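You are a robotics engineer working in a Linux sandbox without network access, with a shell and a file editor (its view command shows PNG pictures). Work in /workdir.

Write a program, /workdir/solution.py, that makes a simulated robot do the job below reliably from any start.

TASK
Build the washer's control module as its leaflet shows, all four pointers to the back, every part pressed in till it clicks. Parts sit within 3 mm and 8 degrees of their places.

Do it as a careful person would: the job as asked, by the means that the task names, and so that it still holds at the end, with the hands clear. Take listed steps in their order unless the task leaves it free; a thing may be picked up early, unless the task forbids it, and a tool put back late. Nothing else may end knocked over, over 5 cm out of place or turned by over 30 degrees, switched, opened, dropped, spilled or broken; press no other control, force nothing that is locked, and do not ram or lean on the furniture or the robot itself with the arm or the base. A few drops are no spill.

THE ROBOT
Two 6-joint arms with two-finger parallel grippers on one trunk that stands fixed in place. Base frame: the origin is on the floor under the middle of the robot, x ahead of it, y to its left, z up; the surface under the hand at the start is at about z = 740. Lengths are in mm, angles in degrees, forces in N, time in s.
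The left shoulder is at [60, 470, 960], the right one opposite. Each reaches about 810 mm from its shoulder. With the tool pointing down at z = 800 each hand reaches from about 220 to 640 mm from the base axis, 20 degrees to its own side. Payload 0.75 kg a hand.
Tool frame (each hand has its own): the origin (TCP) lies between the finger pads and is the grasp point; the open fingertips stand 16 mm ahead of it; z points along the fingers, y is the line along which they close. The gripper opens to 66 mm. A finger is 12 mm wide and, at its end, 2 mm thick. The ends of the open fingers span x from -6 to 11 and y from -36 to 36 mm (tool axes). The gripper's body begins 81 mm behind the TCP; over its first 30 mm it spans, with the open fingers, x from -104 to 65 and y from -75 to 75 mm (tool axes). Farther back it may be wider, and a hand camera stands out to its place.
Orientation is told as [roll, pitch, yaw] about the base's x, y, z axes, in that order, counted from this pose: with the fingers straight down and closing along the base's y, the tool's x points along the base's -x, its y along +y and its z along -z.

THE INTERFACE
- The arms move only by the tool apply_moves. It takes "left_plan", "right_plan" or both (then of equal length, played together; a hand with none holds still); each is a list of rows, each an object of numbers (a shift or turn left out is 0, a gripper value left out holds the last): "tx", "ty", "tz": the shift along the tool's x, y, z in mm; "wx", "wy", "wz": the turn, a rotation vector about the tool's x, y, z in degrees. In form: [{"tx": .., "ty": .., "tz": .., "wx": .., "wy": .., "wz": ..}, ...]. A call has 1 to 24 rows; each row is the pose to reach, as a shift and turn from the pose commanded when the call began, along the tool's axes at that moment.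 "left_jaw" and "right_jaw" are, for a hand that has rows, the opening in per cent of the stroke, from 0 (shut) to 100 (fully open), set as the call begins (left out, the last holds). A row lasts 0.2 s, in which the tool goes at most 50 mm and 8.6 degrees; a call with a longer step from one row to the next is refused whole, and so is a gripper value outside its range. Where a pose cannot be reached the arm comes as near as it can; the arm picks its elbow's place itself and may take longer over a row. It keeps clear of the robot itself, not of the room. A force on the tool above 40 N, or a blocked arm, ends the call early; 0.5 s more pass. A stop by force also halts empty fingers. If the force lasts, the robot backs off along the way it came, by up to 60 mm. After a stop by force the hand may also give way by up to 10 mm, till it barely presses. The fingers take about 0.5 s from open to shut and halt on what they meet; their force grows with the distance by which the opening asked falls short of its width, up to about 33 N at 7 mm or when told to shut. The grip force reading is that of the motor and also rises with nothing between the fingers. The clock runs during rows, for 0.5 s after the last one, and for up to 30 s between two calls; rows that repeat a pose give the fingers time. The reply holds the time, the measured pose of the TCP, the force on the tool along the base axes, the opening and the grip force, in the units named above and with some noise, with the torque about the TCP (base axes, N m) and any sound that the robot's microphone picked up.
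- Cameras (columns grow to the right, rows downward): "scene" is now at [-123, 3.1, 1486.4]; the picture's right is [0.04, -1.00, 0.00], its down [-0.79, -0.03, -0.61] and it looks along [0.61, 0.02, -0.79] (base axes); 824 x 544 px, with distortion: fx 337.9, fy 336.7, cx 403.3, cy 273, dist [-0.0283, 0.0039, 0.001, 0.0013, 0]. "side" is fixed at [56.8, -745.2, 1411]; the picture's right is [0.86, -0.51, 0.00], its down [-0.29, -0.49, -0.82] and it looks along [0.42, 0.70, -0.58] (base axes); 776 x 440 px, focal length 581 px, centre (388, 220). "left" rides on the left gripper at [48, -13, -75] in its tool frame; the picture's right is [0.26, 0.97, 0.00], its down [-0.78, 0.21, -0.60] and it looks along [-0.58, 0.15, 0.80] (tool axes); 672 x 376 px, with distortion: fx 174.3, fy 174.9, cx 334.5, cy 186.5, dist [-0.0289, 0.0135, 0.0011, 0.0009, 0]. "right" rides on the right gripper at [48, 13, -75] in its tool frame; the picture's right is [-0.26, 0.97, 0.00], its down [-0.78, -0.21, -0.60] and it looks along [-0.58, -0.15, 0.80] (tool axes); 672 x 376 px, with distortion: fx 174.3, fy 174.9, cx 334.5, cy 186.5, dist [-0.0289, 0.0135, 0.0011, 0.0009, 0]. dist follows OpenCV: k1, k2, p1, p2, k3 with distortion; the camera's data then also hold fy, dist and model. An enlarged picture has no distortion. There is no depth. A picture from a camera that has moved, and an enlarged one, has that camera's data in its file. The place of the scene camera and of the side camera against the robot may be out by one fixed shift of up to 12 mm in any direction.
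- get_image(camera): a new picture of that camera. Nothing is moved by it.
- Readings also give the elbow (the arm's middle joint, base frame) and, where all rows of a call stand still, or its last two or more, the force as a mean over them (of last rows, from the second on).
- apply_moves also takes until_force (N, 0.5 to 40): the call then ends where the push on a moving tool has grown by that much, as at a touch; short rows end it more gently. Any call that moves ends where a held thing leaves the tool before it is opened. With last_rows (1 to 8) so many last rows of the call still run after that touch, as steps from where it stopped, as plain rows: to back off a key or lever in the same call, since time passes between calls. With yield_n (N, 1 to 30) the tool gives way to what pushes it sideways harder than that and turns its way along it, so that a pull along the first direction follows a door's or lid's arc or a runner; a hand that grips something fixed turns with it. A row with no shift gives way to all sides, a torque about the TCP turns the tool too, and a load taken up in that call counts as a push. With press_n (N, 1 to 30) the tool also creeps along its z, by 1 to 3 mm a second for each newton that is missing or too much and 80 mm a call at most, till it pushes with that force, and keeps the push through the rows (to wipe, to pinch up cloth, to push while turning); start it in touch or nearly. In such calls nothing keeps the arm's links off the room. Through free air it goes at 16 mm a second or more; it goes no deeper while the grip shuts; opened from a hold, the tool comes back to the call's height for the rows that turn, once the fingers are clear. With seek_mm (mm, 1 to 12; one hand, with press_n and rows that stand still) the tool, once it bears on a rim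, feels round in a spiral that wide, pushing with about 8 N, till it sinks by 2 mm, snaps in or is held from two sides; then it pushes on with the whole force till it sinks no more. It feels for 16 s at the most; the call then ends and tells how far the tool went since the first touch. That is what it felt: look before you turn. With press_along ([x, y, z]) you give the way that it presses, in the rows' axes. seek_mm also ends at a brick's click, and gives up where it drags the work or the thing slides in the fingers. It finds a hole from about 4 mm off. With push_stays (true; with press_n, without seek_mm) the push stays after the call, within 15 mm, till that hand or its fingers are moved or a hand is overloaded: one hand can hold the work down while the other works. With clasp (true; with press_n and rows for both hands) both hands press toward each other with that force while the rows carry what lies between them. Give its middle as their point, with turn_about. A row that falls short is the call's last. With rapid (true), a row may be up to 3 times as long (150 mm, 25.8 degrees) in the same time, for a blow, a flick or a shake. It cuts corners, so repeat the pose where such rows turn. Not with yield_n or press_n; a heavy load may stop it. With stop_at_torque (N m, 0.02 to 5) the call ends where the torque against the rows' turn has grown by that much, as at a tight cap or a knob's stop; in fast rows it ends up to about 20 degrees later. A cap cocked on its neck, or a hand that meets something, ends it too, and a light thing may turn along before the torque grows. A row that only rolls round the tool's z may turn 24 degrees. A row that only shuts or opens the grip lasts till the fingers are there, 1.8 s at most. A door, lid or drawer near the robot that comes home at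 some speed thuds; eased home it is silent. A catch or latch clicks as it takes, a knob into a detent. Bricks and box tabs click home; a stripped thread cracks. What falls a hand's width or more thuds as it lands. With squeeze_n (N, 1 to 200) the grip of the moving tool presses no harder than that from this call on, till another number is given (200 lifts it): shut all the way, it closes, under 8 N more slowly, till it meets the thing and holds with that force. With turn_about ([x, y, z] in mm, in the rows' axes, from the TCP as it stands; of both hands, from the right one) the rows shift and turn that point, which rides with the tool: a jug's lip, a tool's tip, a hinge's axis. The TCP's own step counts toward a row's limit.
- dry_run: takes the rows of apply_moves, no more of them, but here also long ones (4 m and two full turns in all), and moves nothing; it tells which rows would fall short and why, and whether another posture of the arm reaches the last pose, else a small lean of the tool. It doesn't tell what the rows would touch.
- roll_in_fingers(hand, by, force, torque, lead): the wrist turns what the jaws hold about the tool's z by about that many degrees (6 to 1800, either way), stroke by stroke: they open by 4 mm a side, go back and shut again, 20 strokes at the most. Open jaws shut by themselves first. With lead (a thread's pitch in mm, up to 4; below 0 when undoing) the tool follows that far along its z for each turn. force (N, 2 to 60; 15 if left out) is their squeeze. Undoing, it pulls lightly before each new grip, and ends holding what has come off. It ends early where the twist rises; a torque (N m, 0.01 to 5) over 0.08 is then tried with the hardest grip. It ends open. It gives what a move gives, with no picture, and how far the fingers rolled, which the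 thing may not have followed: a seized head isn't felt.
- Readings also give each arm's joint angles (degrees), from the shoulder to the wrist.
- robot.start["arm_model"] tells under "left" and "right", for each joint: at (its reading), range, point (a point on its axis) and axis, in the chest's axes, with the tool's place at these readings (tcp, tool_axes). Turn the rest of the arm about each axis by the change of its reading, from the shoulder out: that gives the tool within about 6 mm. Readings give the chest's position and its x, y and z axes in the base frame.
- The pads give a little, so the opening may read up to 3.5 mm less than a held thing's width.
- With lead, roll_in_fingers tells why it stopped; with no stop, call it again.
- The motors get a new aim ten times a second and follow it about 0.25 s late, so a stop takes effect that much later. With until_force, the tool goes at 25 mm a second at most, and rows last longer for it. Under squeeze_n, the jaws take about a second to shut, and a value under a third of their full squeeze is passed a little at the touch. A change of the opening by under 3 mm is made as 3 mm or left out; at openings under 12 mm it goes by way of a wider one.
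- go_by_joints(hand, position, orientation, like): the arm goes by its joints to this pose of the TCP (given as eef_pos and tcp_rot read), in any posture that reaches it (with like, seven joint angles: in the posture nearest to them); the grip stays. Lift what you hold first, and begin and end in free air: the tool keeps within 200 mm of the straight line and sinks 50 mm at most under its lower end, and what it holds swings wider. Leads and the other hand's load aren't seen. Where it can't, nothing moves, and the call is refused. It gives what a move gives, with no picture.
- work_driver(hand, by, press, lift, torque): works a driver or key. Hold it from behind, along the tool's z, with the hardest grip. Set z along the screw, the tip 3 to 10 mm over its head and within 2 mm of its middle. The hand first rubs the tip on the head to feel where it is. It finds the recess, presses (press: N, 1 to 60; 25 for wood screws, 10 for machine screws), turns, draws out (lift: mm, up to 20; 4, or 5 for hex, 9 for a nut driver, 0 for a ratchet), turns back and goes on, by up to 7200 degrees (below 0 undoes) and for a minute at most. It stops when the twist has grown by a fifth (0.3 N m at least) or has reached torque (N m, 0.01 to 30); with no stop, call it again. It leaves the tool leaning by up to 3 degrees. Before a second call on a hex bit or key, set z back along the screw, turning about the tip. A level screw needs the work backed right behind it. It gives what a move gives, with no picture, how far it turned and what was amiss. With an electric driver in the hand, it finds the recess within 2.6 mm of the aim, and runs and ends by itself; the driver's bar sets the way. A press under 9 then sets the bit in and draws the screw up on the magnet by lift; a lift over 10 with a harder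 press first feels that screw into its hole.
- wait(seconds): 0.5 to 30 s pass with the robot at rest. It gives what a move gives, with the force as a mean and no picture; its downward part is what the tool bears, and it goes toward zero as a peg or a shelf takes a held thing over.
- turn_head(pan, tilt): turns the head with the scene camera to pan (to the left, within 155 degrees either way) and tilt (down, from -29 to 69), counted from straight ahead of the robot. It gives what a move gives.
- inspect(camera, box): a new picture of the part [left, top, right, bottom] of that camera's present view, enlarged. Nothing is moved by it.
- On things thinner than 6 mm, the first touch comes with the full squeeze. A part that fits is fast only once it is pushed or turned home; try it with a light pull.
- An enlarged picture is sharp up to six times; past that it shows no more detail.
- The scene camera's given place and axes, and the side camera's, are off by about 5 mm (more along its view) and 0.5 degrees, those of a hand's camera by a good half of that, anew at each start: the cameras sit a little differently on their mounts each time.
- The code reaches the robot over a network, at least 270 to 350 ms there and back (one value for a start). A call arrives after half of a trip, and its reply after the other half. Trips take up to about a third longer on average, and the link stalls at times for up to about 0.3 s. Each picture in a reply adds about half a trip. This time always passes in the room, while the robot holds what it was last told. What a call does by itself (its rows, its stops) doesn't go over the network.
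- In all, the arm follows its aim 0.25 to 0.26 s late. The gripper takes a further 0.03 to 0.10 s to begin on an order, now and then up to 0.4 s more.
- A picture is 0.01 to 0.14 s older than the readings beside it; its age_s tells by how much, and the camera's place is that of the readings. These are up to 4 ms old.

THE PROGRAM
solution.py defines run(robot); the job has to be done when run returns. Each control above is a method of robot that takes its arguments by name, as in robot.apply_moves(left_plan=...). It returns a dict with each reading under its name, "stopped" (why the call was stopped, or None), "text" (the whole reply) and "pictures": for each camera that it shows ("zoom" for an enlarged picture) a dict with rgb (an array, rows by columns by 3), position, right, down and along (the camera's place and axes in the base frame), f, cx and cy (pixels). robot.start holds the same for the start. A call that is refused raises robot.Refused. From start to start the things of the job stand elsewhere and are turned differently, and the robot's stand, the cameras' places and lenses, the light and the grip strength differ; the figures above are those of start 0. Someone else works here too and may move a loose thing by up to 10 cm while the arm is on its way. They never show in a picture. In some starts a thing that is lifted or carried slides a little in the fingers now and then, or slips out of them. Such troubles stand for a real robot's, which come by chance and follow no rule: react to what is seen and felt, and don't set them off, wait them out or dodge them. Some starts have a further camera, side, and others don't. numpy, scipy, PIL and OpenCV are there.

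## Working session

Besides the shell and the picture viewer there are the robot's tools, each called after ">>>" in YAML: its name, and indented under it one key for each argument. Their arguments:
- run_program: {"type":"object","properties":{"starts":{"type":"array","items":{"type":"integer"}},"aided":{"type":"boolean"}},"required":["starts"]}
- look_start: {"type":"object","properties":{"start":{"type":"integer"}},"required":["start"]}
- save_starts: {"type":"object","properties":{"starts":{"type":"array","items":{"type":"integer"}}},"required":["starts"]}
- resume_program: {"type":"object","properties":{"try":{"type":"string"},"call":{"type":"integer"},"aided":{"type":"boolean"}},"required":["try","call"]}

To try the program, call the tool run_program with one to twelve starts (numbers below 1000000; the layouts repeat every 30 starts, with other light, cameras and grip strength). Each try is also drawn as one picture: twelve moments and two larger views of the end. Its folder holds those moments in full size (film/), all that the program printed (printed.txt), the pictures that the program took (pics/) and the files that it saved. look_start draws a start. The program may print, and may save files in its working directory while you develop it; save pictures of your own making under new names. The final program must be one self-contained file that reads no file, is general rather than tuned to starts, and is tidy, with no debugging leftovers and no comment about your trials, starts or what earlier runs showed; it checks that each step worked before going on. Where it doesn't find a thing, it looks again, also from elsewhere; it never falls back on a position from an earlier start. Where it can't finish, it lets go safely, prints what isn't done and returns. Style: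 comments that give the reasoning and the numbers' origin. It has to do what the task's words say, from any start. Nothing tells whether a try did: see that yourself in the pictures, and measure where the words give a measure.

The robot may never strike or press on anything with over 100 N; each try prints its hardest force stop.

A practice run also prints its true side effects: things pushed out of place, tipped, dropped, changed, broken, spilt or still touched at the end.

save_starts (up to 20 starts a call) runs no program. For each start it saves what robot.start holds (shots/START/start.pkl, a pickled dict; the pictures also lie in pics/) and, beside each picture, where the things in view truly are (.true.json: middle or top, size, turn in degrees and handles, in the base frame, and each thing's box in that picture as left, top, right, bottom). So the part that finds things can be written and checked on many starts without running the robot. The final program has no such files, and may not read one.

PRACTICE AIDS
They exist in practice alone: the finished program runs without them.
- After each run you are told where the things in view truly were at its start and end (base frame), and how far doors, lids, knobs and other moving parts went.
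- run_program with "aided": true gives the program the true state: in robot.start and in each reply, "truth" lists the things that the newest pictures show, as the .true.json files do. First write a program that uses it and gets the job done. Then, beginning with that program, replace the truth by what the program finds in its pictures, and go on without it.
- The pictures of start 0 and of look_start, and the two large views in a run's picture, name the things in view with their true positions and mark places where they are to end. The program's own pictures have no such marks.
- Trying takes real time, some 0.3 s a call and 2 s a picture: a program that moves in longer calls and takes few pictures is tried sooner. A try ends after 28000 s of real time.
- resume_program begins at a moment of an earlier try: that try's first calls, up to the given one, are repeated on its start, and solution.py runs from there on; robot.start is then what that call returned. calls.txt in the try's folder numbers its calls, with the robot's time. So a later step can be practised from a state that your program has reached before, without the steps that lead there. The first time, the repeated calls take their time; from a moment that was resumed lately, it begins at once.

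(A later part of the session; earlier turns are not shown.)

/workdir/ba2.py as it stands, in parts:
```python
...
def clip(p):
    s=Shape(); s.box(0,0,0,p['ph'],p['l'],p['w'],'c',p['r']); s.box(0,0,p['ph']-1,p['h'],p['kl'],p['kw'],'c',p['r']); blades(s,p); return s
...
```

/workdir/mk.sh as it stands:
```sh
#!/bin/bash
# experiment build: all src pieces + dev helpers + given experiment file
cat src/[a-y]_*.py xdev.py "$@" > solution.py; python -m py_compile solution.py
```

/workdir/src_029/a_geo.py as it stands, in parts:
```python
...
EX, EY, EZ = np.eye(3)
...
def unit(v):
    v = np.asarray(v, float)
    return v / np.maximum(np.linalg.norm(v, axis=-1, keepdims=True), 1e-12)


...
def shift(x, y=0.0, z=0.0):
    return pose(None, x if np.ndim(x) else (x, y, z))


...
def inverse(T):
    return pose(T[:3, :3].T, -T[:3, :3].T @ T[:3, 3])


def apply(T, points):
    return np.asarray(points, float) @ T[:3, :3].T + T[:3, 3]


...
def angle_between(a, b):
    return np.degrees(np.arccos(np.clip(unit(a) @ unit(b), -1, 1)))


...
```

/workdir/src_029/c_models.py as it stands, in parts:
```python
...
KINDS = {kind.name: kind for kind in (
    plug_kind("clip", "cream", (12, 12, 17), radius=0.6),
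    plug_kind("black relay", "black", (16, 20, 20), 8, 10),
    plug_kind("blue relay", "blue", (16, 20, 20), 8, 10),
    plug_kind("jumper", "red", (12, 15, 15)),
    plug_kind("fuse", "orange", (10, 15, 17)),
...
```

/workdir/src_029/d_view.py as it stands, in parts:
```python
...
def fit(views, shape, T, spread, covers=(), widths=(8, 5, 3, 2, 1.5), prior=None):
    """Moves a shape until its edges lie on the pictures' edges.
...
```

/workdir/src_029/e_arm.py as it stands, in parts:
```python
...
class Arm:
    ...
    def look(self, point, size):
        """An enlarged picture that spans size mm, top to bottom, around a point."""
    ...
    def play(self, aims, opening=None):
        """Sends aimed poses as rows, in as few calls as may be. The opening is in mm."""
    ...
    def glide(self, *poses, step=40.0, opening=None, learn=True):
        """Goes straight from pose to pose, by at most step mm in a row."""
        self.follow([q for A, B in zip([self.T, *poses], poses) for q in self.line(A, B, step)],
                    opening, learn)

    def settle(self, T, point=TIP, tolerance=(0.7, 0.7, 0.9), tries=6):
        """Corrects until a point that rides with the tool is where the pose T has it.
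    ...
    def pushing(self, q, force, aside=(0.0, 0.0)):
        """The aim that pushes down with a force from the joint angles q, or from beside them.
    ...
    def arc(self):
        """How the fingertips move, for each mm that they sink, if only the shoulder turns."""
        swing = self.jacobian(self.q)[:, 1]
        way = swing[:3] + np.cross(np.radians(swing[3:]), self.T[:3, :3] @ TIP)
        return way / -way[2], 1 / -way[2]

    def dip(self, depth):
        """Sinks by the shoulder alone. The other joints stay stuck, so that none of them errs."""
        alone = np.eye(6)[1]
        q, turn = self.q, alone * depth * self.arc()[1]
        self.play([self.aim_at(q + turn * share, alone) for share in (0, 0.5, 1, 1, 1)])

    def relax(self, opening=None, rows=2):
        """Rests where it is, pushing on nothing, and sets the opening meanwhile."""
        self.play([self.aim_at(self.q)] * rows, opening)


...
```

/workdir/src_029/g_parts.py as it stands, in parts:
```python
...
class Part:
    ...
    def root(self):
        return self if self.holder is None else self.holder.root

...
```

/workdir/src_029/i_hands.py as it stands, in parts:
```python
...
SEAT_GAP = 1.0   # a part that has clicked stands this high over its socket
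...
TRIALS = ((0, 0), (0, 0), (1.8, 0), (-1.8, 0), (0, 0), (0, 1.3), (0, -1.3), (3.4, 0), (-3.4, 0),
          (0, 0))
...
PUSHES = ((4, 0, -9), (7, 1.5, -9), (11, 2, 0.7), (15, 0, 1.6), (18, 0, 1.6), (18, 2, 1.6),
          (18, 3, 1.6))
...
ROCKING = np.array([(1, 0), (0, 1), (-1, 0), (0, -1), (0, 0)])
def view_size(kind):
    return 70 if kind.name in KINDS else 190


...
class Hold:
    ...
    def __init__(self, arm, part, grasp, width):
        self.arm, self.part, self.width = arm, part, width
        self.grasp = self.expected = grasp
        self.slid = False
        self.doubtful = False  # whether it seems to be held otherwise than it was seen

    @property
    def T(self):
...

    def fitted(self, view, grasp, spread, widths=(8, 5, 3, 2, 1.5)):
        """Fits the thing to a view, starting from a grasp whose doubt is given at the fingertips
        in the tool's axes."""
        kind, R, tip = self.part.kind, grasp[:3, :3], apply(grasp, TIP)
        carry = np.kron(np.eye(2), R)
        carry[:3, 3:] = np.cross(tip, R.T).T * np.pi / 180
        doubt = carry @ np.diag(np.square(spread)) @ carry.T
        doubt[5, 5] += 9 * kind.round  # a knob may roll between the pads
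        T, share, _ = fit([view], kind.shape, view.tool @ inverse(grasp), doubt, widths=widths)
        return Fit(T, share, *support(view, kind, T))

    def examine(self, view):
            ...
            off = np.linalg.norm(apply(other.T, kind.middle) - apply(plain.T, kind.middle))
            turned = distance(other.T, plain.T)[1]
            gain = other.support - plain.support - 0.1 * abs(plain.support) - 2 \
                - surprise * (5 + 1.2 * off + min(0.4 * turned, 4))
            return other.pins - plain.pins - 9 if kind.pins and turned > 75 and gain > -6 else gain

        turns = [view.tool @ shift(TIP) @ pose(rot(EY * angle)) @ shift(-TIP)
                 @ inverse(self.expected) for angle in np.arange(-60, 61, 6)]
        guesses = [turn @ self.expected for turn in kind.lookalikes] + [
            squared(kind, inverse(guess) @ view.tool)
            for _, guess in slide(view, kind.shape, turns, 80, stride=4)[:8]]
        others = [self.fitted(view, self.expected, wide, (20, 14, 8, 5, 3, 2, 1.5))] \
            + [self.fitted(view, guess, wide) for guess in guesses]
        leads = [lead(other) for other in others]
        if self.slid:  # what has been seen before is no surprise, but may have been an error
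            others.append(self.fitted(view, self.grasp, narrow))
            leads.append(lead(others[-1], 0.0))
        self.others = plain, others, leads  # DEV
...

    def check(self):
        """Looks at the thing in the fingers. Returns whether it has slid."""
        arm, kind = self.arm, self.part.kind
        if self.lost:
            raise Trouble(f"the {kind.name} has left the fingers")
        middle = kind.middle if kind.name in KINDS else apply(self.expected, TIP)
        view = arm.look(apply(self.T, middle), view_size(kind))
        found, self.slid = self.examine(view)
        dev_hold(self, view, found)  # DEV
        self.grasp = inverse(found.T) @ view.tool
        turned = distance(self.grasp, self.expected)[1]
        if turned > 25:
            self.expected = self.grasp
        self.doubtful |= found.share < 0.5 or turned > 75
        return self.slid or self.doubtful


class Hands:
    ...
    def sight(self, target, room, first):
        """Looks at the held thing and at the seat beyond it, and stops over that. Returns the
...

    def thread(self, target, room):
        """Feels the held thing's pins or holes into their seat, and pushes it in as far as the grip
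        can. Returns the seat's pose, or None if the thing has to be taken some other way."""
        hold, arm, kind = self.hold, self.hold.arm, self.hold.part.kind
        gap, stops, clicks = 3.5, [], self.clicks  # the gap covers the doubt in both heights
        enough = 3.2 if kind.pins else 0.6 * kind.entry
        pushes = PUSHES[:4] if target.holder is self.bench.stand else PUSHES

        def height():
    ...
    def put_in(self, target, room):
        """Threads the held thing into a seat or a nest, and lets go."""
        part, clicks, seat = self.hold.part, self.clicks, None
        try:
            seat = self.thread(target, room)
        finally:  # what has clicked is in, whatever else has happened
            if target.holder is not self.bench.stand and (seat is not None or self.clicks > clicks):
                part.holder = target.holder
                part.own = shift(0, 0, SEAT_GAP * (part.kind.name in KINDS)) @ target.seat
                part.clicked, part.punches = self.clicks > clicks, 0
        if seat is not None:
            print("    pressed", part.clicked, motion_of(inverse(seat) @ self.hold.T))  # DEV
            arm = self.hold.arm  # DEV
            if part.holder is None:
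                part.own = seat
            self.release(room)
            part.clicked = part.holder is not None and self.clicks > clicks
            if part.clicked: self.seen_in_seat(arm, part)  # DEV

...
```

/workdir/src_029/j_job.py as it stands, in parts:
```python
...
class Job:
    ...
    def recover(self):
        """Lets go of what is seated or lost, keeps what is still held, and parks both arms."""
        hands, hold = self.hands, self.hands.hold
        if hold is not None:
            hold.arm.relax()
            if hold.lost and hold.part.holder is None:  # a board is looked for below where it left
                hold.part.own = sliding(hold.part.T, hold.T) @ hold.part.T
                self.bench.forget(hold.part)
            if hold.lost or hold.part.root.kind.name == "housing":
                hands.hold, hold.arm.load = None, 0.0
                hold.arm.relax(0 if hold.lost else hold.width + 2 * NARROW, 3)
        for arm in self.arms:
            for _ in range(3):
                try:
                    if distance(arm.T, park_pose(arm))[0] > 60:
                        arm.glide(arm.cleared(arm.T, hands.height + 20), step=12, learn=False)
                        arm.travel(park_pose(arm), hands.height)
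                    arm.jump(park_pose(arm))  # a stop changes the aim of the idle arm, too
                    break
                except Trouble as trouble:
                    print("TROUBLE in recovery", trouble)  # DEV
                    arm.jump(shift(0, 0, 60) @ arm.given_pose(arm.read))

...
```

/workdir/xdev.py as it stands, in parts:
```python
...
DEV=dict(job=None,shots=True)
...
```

View /workdir/tmp/o.png

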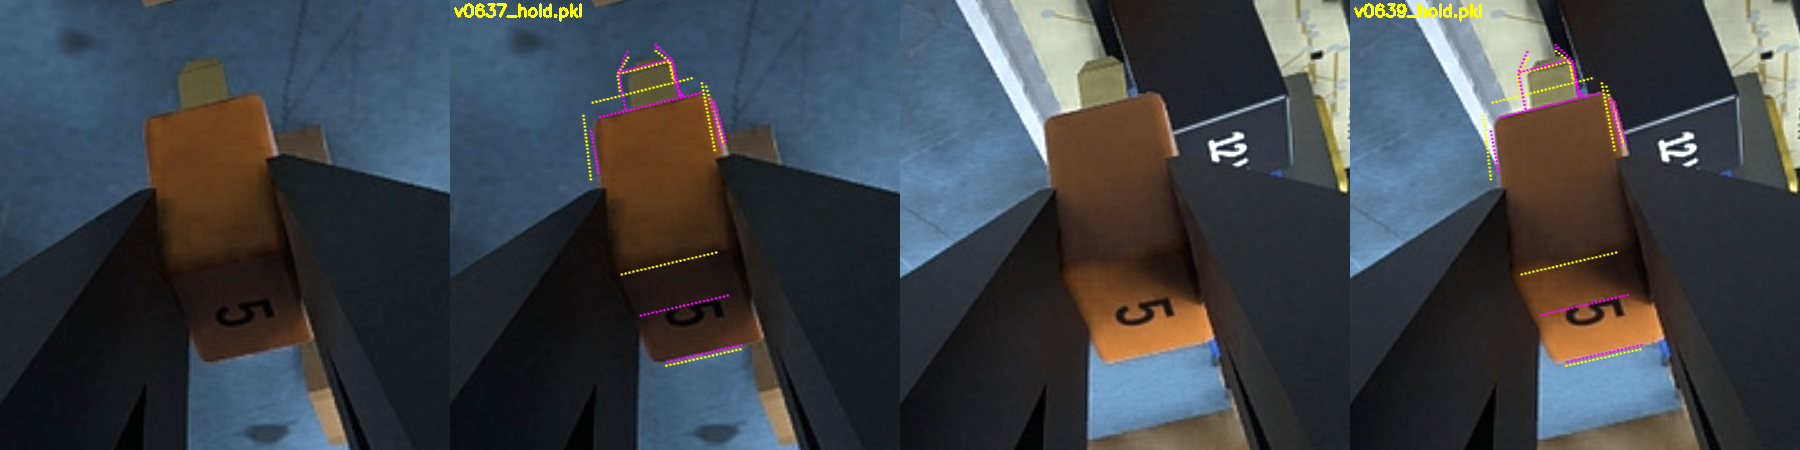

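```bash
cd /workdir; python - <<'EOF'
def sub(f,a,b,n=1):
    s=open(f).read(); assert s.count(a)>=1,(f,a); s=s.replace(a,b) if n==0 else s.replace(a,b,n); open(f,'w').write(s)
f='src/i_hands.py'
sub(f,'''        self.doubtful = False  # whether it seems to be held otherwise than it was seen
''','''        self.doubtful = False  # whether it seems to be held otherwise than it was seen
        self.engaged = False   # whether it may be in a seat, and would lift the module along
''')
sub(f,'''        guesses = [turn @ self.expected for turn in kind.lookalikes] + [
''','''        guesses = [turn @ self.expected for turn in kind.lookalikes if not self.engaged] + [
''')
sub(f,'''        others = [self.fitted(view, self.expected, wide, (20, 14, 8, 5, 3, 2, 1.5))] \\
            + [self.fitted(view, guess, wide) for guess in guesses]
''','''        others = [self.fitted(view, self.expected, spread, (20, 14, 8, 5, 3, 2, 1.5))
                  for spread in (wide, wide[:3] + narrow[3:])] \\
            + [self.fitted(view, guess, wide) for guess in guesses]
''')
sub(f,'''    def check(self):
        """Looks at the thing in the fingers. Returns whether it has slid."""
''','''    def check(self, *covers):
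        """Looks at the thing in the fingers. Returns whether it has slid."""
''')
sub(f,'''        view = arm.look(apply(self.T, middle), view_size(kind))
        found, self.slid''','''        view = arm.look(apply(self.T, middle), view_size(kind))
        view.covers = view.covers + list(covers)
        found, self.slid''')
s=open(f).read()
a=s.index('    def thread(self, target, room):'); b=s.index('        if seat is not None:\n            print("    pressed"')
s=s[:a]+'''    def push(self, seat, top, pushes):
        """Pushes the held thing down ever harder, as long as it goes in straight."""
        hold, arm, clicks = self.hold, self.hold.arm, self.clicks
        place = hold.place(seat)
        for force, sway, depth in pushes:
            if self.clicks > clicks or top - place[2] < depth or place[2] < -0.5:
                break
            anchor = arm.q
            arm.play([arm.pushing(anchor, force, way * sway)
                      for way in ROCKING.repeat(1 + (force * sway > 30), 0)])
            print("      push", force, sway, hold.place(seat), "F", arm.force.round(0))  # DEV
            step, place = hold.place(seat) - place, hold.place(seat)
            # The funnels lead it aside at first, and the arm's arc does by a third of the depth.
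            # If it seems to go aside by more than that, it is turning between the pads.
            if np.hypot(*step[:2]) > (1.5 if force < 10 else 0.6) + 0.35 * max(-step[2], 0):
                break
        arm.relax()

    def withdraw(self, target, seat, top):
        """Lifts the held thing out of its seat. Returns False, back down again, if it sticks."""
        hold, arm, low = self.hold, self.hold.arm, self.hold.arm.T
        depth = max(top - hold.place(seat)[2], 0)
        arm.glide(shift(0, 0, depth + 6.5) @ low, step=4, learn=False)
        print("      up", hold.place(seat), "F", arm.force.round(0))  # DEV
        rise = arm.T[2, 3] - low[2, 3]
        if depth > 1.5 and rise > 2.5:  # the module is light enough to hang on a pin
            view = arm.look(seat[:3, 3], 1.6 * view_size(hold.part.kind))
            shape, built = self.bench.built(target.holder, hold.part)
            covers = self.bench.covers(view, seat[:3, 3], target.holder, hold.part, *built, reach=110)
            T = max((fit([view], shape, shift(0, 0, z) @ seat @ inverse(target.seat),
                         (2.5, 2.5, 2.5, 3, 3, 2), covers + [(hold.part.kind.shape, hold.T, 1.0)])
                     for z in (0, rise)), key=lambda found: found[1])[0]
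            print("      holder rose %.1f of %.1f" % ((T @ target.seat - seat)[2, 3], rise))  # DEV
            rise -= (T @ target.seat - seat)[2, 3]
        hold.engaged = depth > 1 and rise < 2.5 + 0.4 * depth
        if hold.engaged:
            arm.glide(low, step=4, learn=False)
        return not hold.engaged

    def thread(self, target, room):
        """Feels the held thing's pins or holes into their seat, and pushes it in as far as the grip
        can. Returns the seat's pose, or None if the thing has to be taken some other way."""
        hold, arm, kind = self.hold, self.hold.arm, self.hold.part.kind
        gap, stops, clicks = 3.5, [], self.clicks  # the gap covers the doubt in both heights
        enough = 2.8 if kind.pins else 0.6 * kind.entry  # on a rim it sinks by 1 mm at the most
        for attempt, (along, across) in enumerate(TRIALS):
            if attempt in (0, 1, 4, 7):
                seat = self.sight(target, room, attempt == 0)
                if seat is None:
                    return None
            # The socket's top is where it was seen, until the pins have felt it a few times.
            top = min(max([kind.entry - 0.4 * attempt, *stops]), kind.entry + 1.5)
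            closing = unit((seat @ hold.grasp)[:3, 1] * (1, 1, 0))
            above = shift(across * closing + along * np.cross(closing, EZ) - gap * arm.arc()[0]
                          + EZ * max(top, kind.entry - 1)) @ seat @ hold.grasp
            arm.glide(above, step=5, learn=attempt == 0)
            arm.settle(above, apply(inverse(hold.grasp), -EZ * kind.pins), (0.6, 0.6, 1.5))
            print("    try", (along, across), hold.place(seat), "top %.1f" % top)  # DEV
            arm.dip(hold.place(seat)[2] - top + 2.5)
            print("      dip", hold.place(seat), "F", arm.force.round(0))  # DEV
            top, hold.engaged = np.clip(hold.place(seat)[2], top, kind.entry + 1.5), True
            self.push(seat, top, PUSHES[:4] if target.holder is self.bench.stand else PUSHES)
            if self.clicks > clicks:
                return seat
            grasp, sunk = hold.grasp, top - hold.place(seat)[2]
            if sunk > enough:  # one that slides between the pads feels the same, so it is looked at
                hold.check((target.holder.kind.shape, seat @ inverse(target.seat), 0.0))
                if top - hold.place(seat)[2] > enough and angle_between(hold.T[:3, 2], EZ) < 14:
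                    return seat
            stops.append(hold.place(seat)[2])
            if not self.withdraw(target, seat, top):
                return seat
            if sunk > enough:  # what to do with it as it is held now has to be thought over
                self.bench.shunned.append((arm, seat @ grasp))
                arm.glide(shift(0, 0, 25) @ arm.T, step=12)
                hold.check()
                return None
        hold.doubtful = True
        self.bench.shunned.append((arm, seat @ hold.grasp))
        return None

    def put_in(self, target, room):
        """Threads the held thing into a seat or a nest, and lets go."""
        part, clicks, seat = self.hold.part, self.clicks, None
        try:
            seat = self.thread(target, room)
        finally:  # what is in stays in, whatever else has happened
            if target.holder is not self.bench.stand and (self.hold.engaged or self.clicks > clicks):
                part.holder = target.holder
                part.own = shift(0, 0, SEAT_GAP * (part.kind.name in KINDS)) @ target.seat
                part.clicked, part.punches = self.clicks > clicks, 0
'''+s[b:]
open(f,'w').write(s)
sub(f,'''    def fitted(self, view, grasp''','''    def place(self, seat):
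        """How far the thing is off a seat, at the tips of its pins."""
        return apply(inverse(seat) @ self.T, -EZ * self.part.kind.pins) + EZ * self.part.kind.pins

    def fitted(self, view, grasp''')
f='src/j_job.py'
sub(f,'''            if hold.lost or hold.part.root.kind.name == "housing":
''','''            if hold.lost or hold.engaged or hold.part.root.kind.name == "housing":
''')
EOF
cat tmp/hs.py | head -30; cat tmp/hs2.py; sed -n '/^def support/,/^def [a-z]*(.*$/p' src/d_view.py | head -40
```

```text
"""offline hold set"""
import sys; sys.path.insert(0,'/workdir')
from core import *
import json,re
NM={'nylon clip':'clip','jumper plug':'jumper','plug-in fuse':'fuse','display module':'display','cycle dial':'dial','option knob':'knob'}
def true_tray(n):
    T=[t for f in glob.glob('/workdir/shots/%d/pics/*.true.json'%(n%30)) for t in json.load(open(f))['things']]
    mb=[t for t in T if t['name'].startswith('main')][0]['centre']; return np.array([mb[0]-36,mb[1]-230,751.])
def loadp(f):
    d=pickle.load(open(f,'rb')); v=View.__new__(View); vars(v).update(d)
    v.rgb=cv2.imdecode(d['jpg'],1)[...,::-1].copy(); v.image=cv2.GaussianBlur(v.rgb.astype(np.float32),(0,0),0.8)
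    v.covers=[(fingers_shape(v.opening),v.tool,1.5)] if 'opening' in d else []
    v.start=int(re.search(r'start(\d+)',f).group(1)); v.name='%d/%s'%(v.start,os.path.basename(f)[1:5]); return v
def err(v,kind,T,tray=None):
    L=[t for t in v.truth if NM.get(t['name'],t['name'])==kind.name]
    if not L: return None
    c=apply(inverse(v.tray if tray is None else tray)@T,(0,0,(kind.height-kind.pins)/2))+true_tray(v.start)
    t=min(L,key=lambda t:np.linalg.norm(t['centre']-c))
    return np.linalg.norm(c-t['centre']),angle_between(T[:3,2],EZ)-t['tilt']
if __name__=='__main__':
    crops=[];labels=[]
    for f in sorted(glob.glob('runs/028_start*/v*_hold.pkl')):
        v=loadp(f)
        if v.kind not in KINDS: continue
        k=KINDS[v.kind]; e=err(v,k,v.expected)
        if e and (e[0]>3.5 or abs(e[1])>6):
            print(v.name,v.kind,'exp %.1f %.0f'%e,'slid %.1f %.0f'%err(v,k,v.slid))
            crops.append(draw(v,k.shape,v.expected,v.covers)[20:360,150:520]); labels.append(v.name+' '+v.kind)
    montage(crops,8,'tmp/o.png',250,labels)
import sys,time; sys.path.insert(0,'/workdir/tmp')
from hs import *
cv2.setNumThreads(1)
def one(f):
    v=loadp(f); k={**KINDS,**CARRIERS}[v.kind]
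    h=Hold(None,Part(k,None),inverse(v.expected)@v.tool,10); t=time.time()
    F,slid=h.examine(v); w=h.others; T=F.T
    e=lambda T: (err(v,k,T) if v.kind in KINDS else None) or (np.nan,np.nan)
    return dict(f=f,name=v.name,kind=v.kind,T=T,share=F.share,slid=slid,e0=e(v.expected),e=e(T),w=w[0].support,F=tuple(F),lead=max(w[2]),t=time.time()-t,move=distance(T,v.expected),
      flip=max([-99]+[l for o,l in zip(w[1],w[2]) if distance(o.T,v.expected)[1]>75]))
if __name__=='__main__':
    from multiprocessing import Pool
    R=Pool(2).map(one,sorted(glob.glob('runs/%s_start*/v*_hold.pkl'%sys.argv[1])))
    pickle.dump(R,open('tmp/hs.pkl','wb'))
    print('time',np.mean([r['t'] for r in R]))
    for r in R:
        if r['slid'] or r['e'][0]>4.5 or abs(r['e'][1])>6 or r['share']<.55 or r['flip']>-4:
            print(r['name'],r['kind'],'SLID' if r['slid'] else '','exp %.1f %.0f'%r['e0'],'-> %.1f %.0f'%r['e'],'share %.2f w %.0f lead %.0f flip %.0f'%(r['share'],r['w'],r['lead'],r['flip']),'move %.1f %.0f'%r['move'])
def support(view, kind, T, covers=()):
    """The length, in mm, of a thing's edges that a view bears out, less that which it doesn't: in
    all, and of what stands out below and above its body.

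    Unlike a share, this prefers the pose that explains more of the picture."""
    samples = Samples(view, kind.shape, T, [*covers, *view.covers], 3.0)
    if len(samples.points) < 5:
        return 0.0, 0.0
    uv, normals = samples.place(view, T)
    worth = Profiles(view, uv, normals, 5).nearest(np.zeros(len(uv)), 1.5)[1].clip(0, 1)
    # Edges that lie on each other in the picture count once.
    crowd = np.exp(-cdist(uv, uv, "sqeuclidean") / 18) * (normals @ normals.T) ** 2
    depth = apply(inverse(view.T) @ T, samples.points)[:, 2]
    borne = np.sqrt(samples.weight) * (2 * worth - 1) * 7.5 / crowd.sum(1).clip(2.5) * depth / view.f
    return borne.sum(), borne[np.abs(samples.points[:, 2] - kind.middle[2]) > kind.middle[2] + 0.5].sum()


def draw(view, shape, T, covers=(), image=None, colour=(0, 255, 255)):  # DEV
```

```bash
cd /workdir && ./mk.sh && wc -l src/*.py xdev.py
```

```text
    84 src/a_geo.py
   108 src/b_shape.py
   248 src/c_models.py
   300 src/d_view.py
   324 src/e_arm.py
   189 src/f_bench.py
   511 src/g_parts.py
   281 src/h_plan.py
   486 src/i_hands.py
   355 src/j_job.py
   122 xdev.py
  3008 total
```

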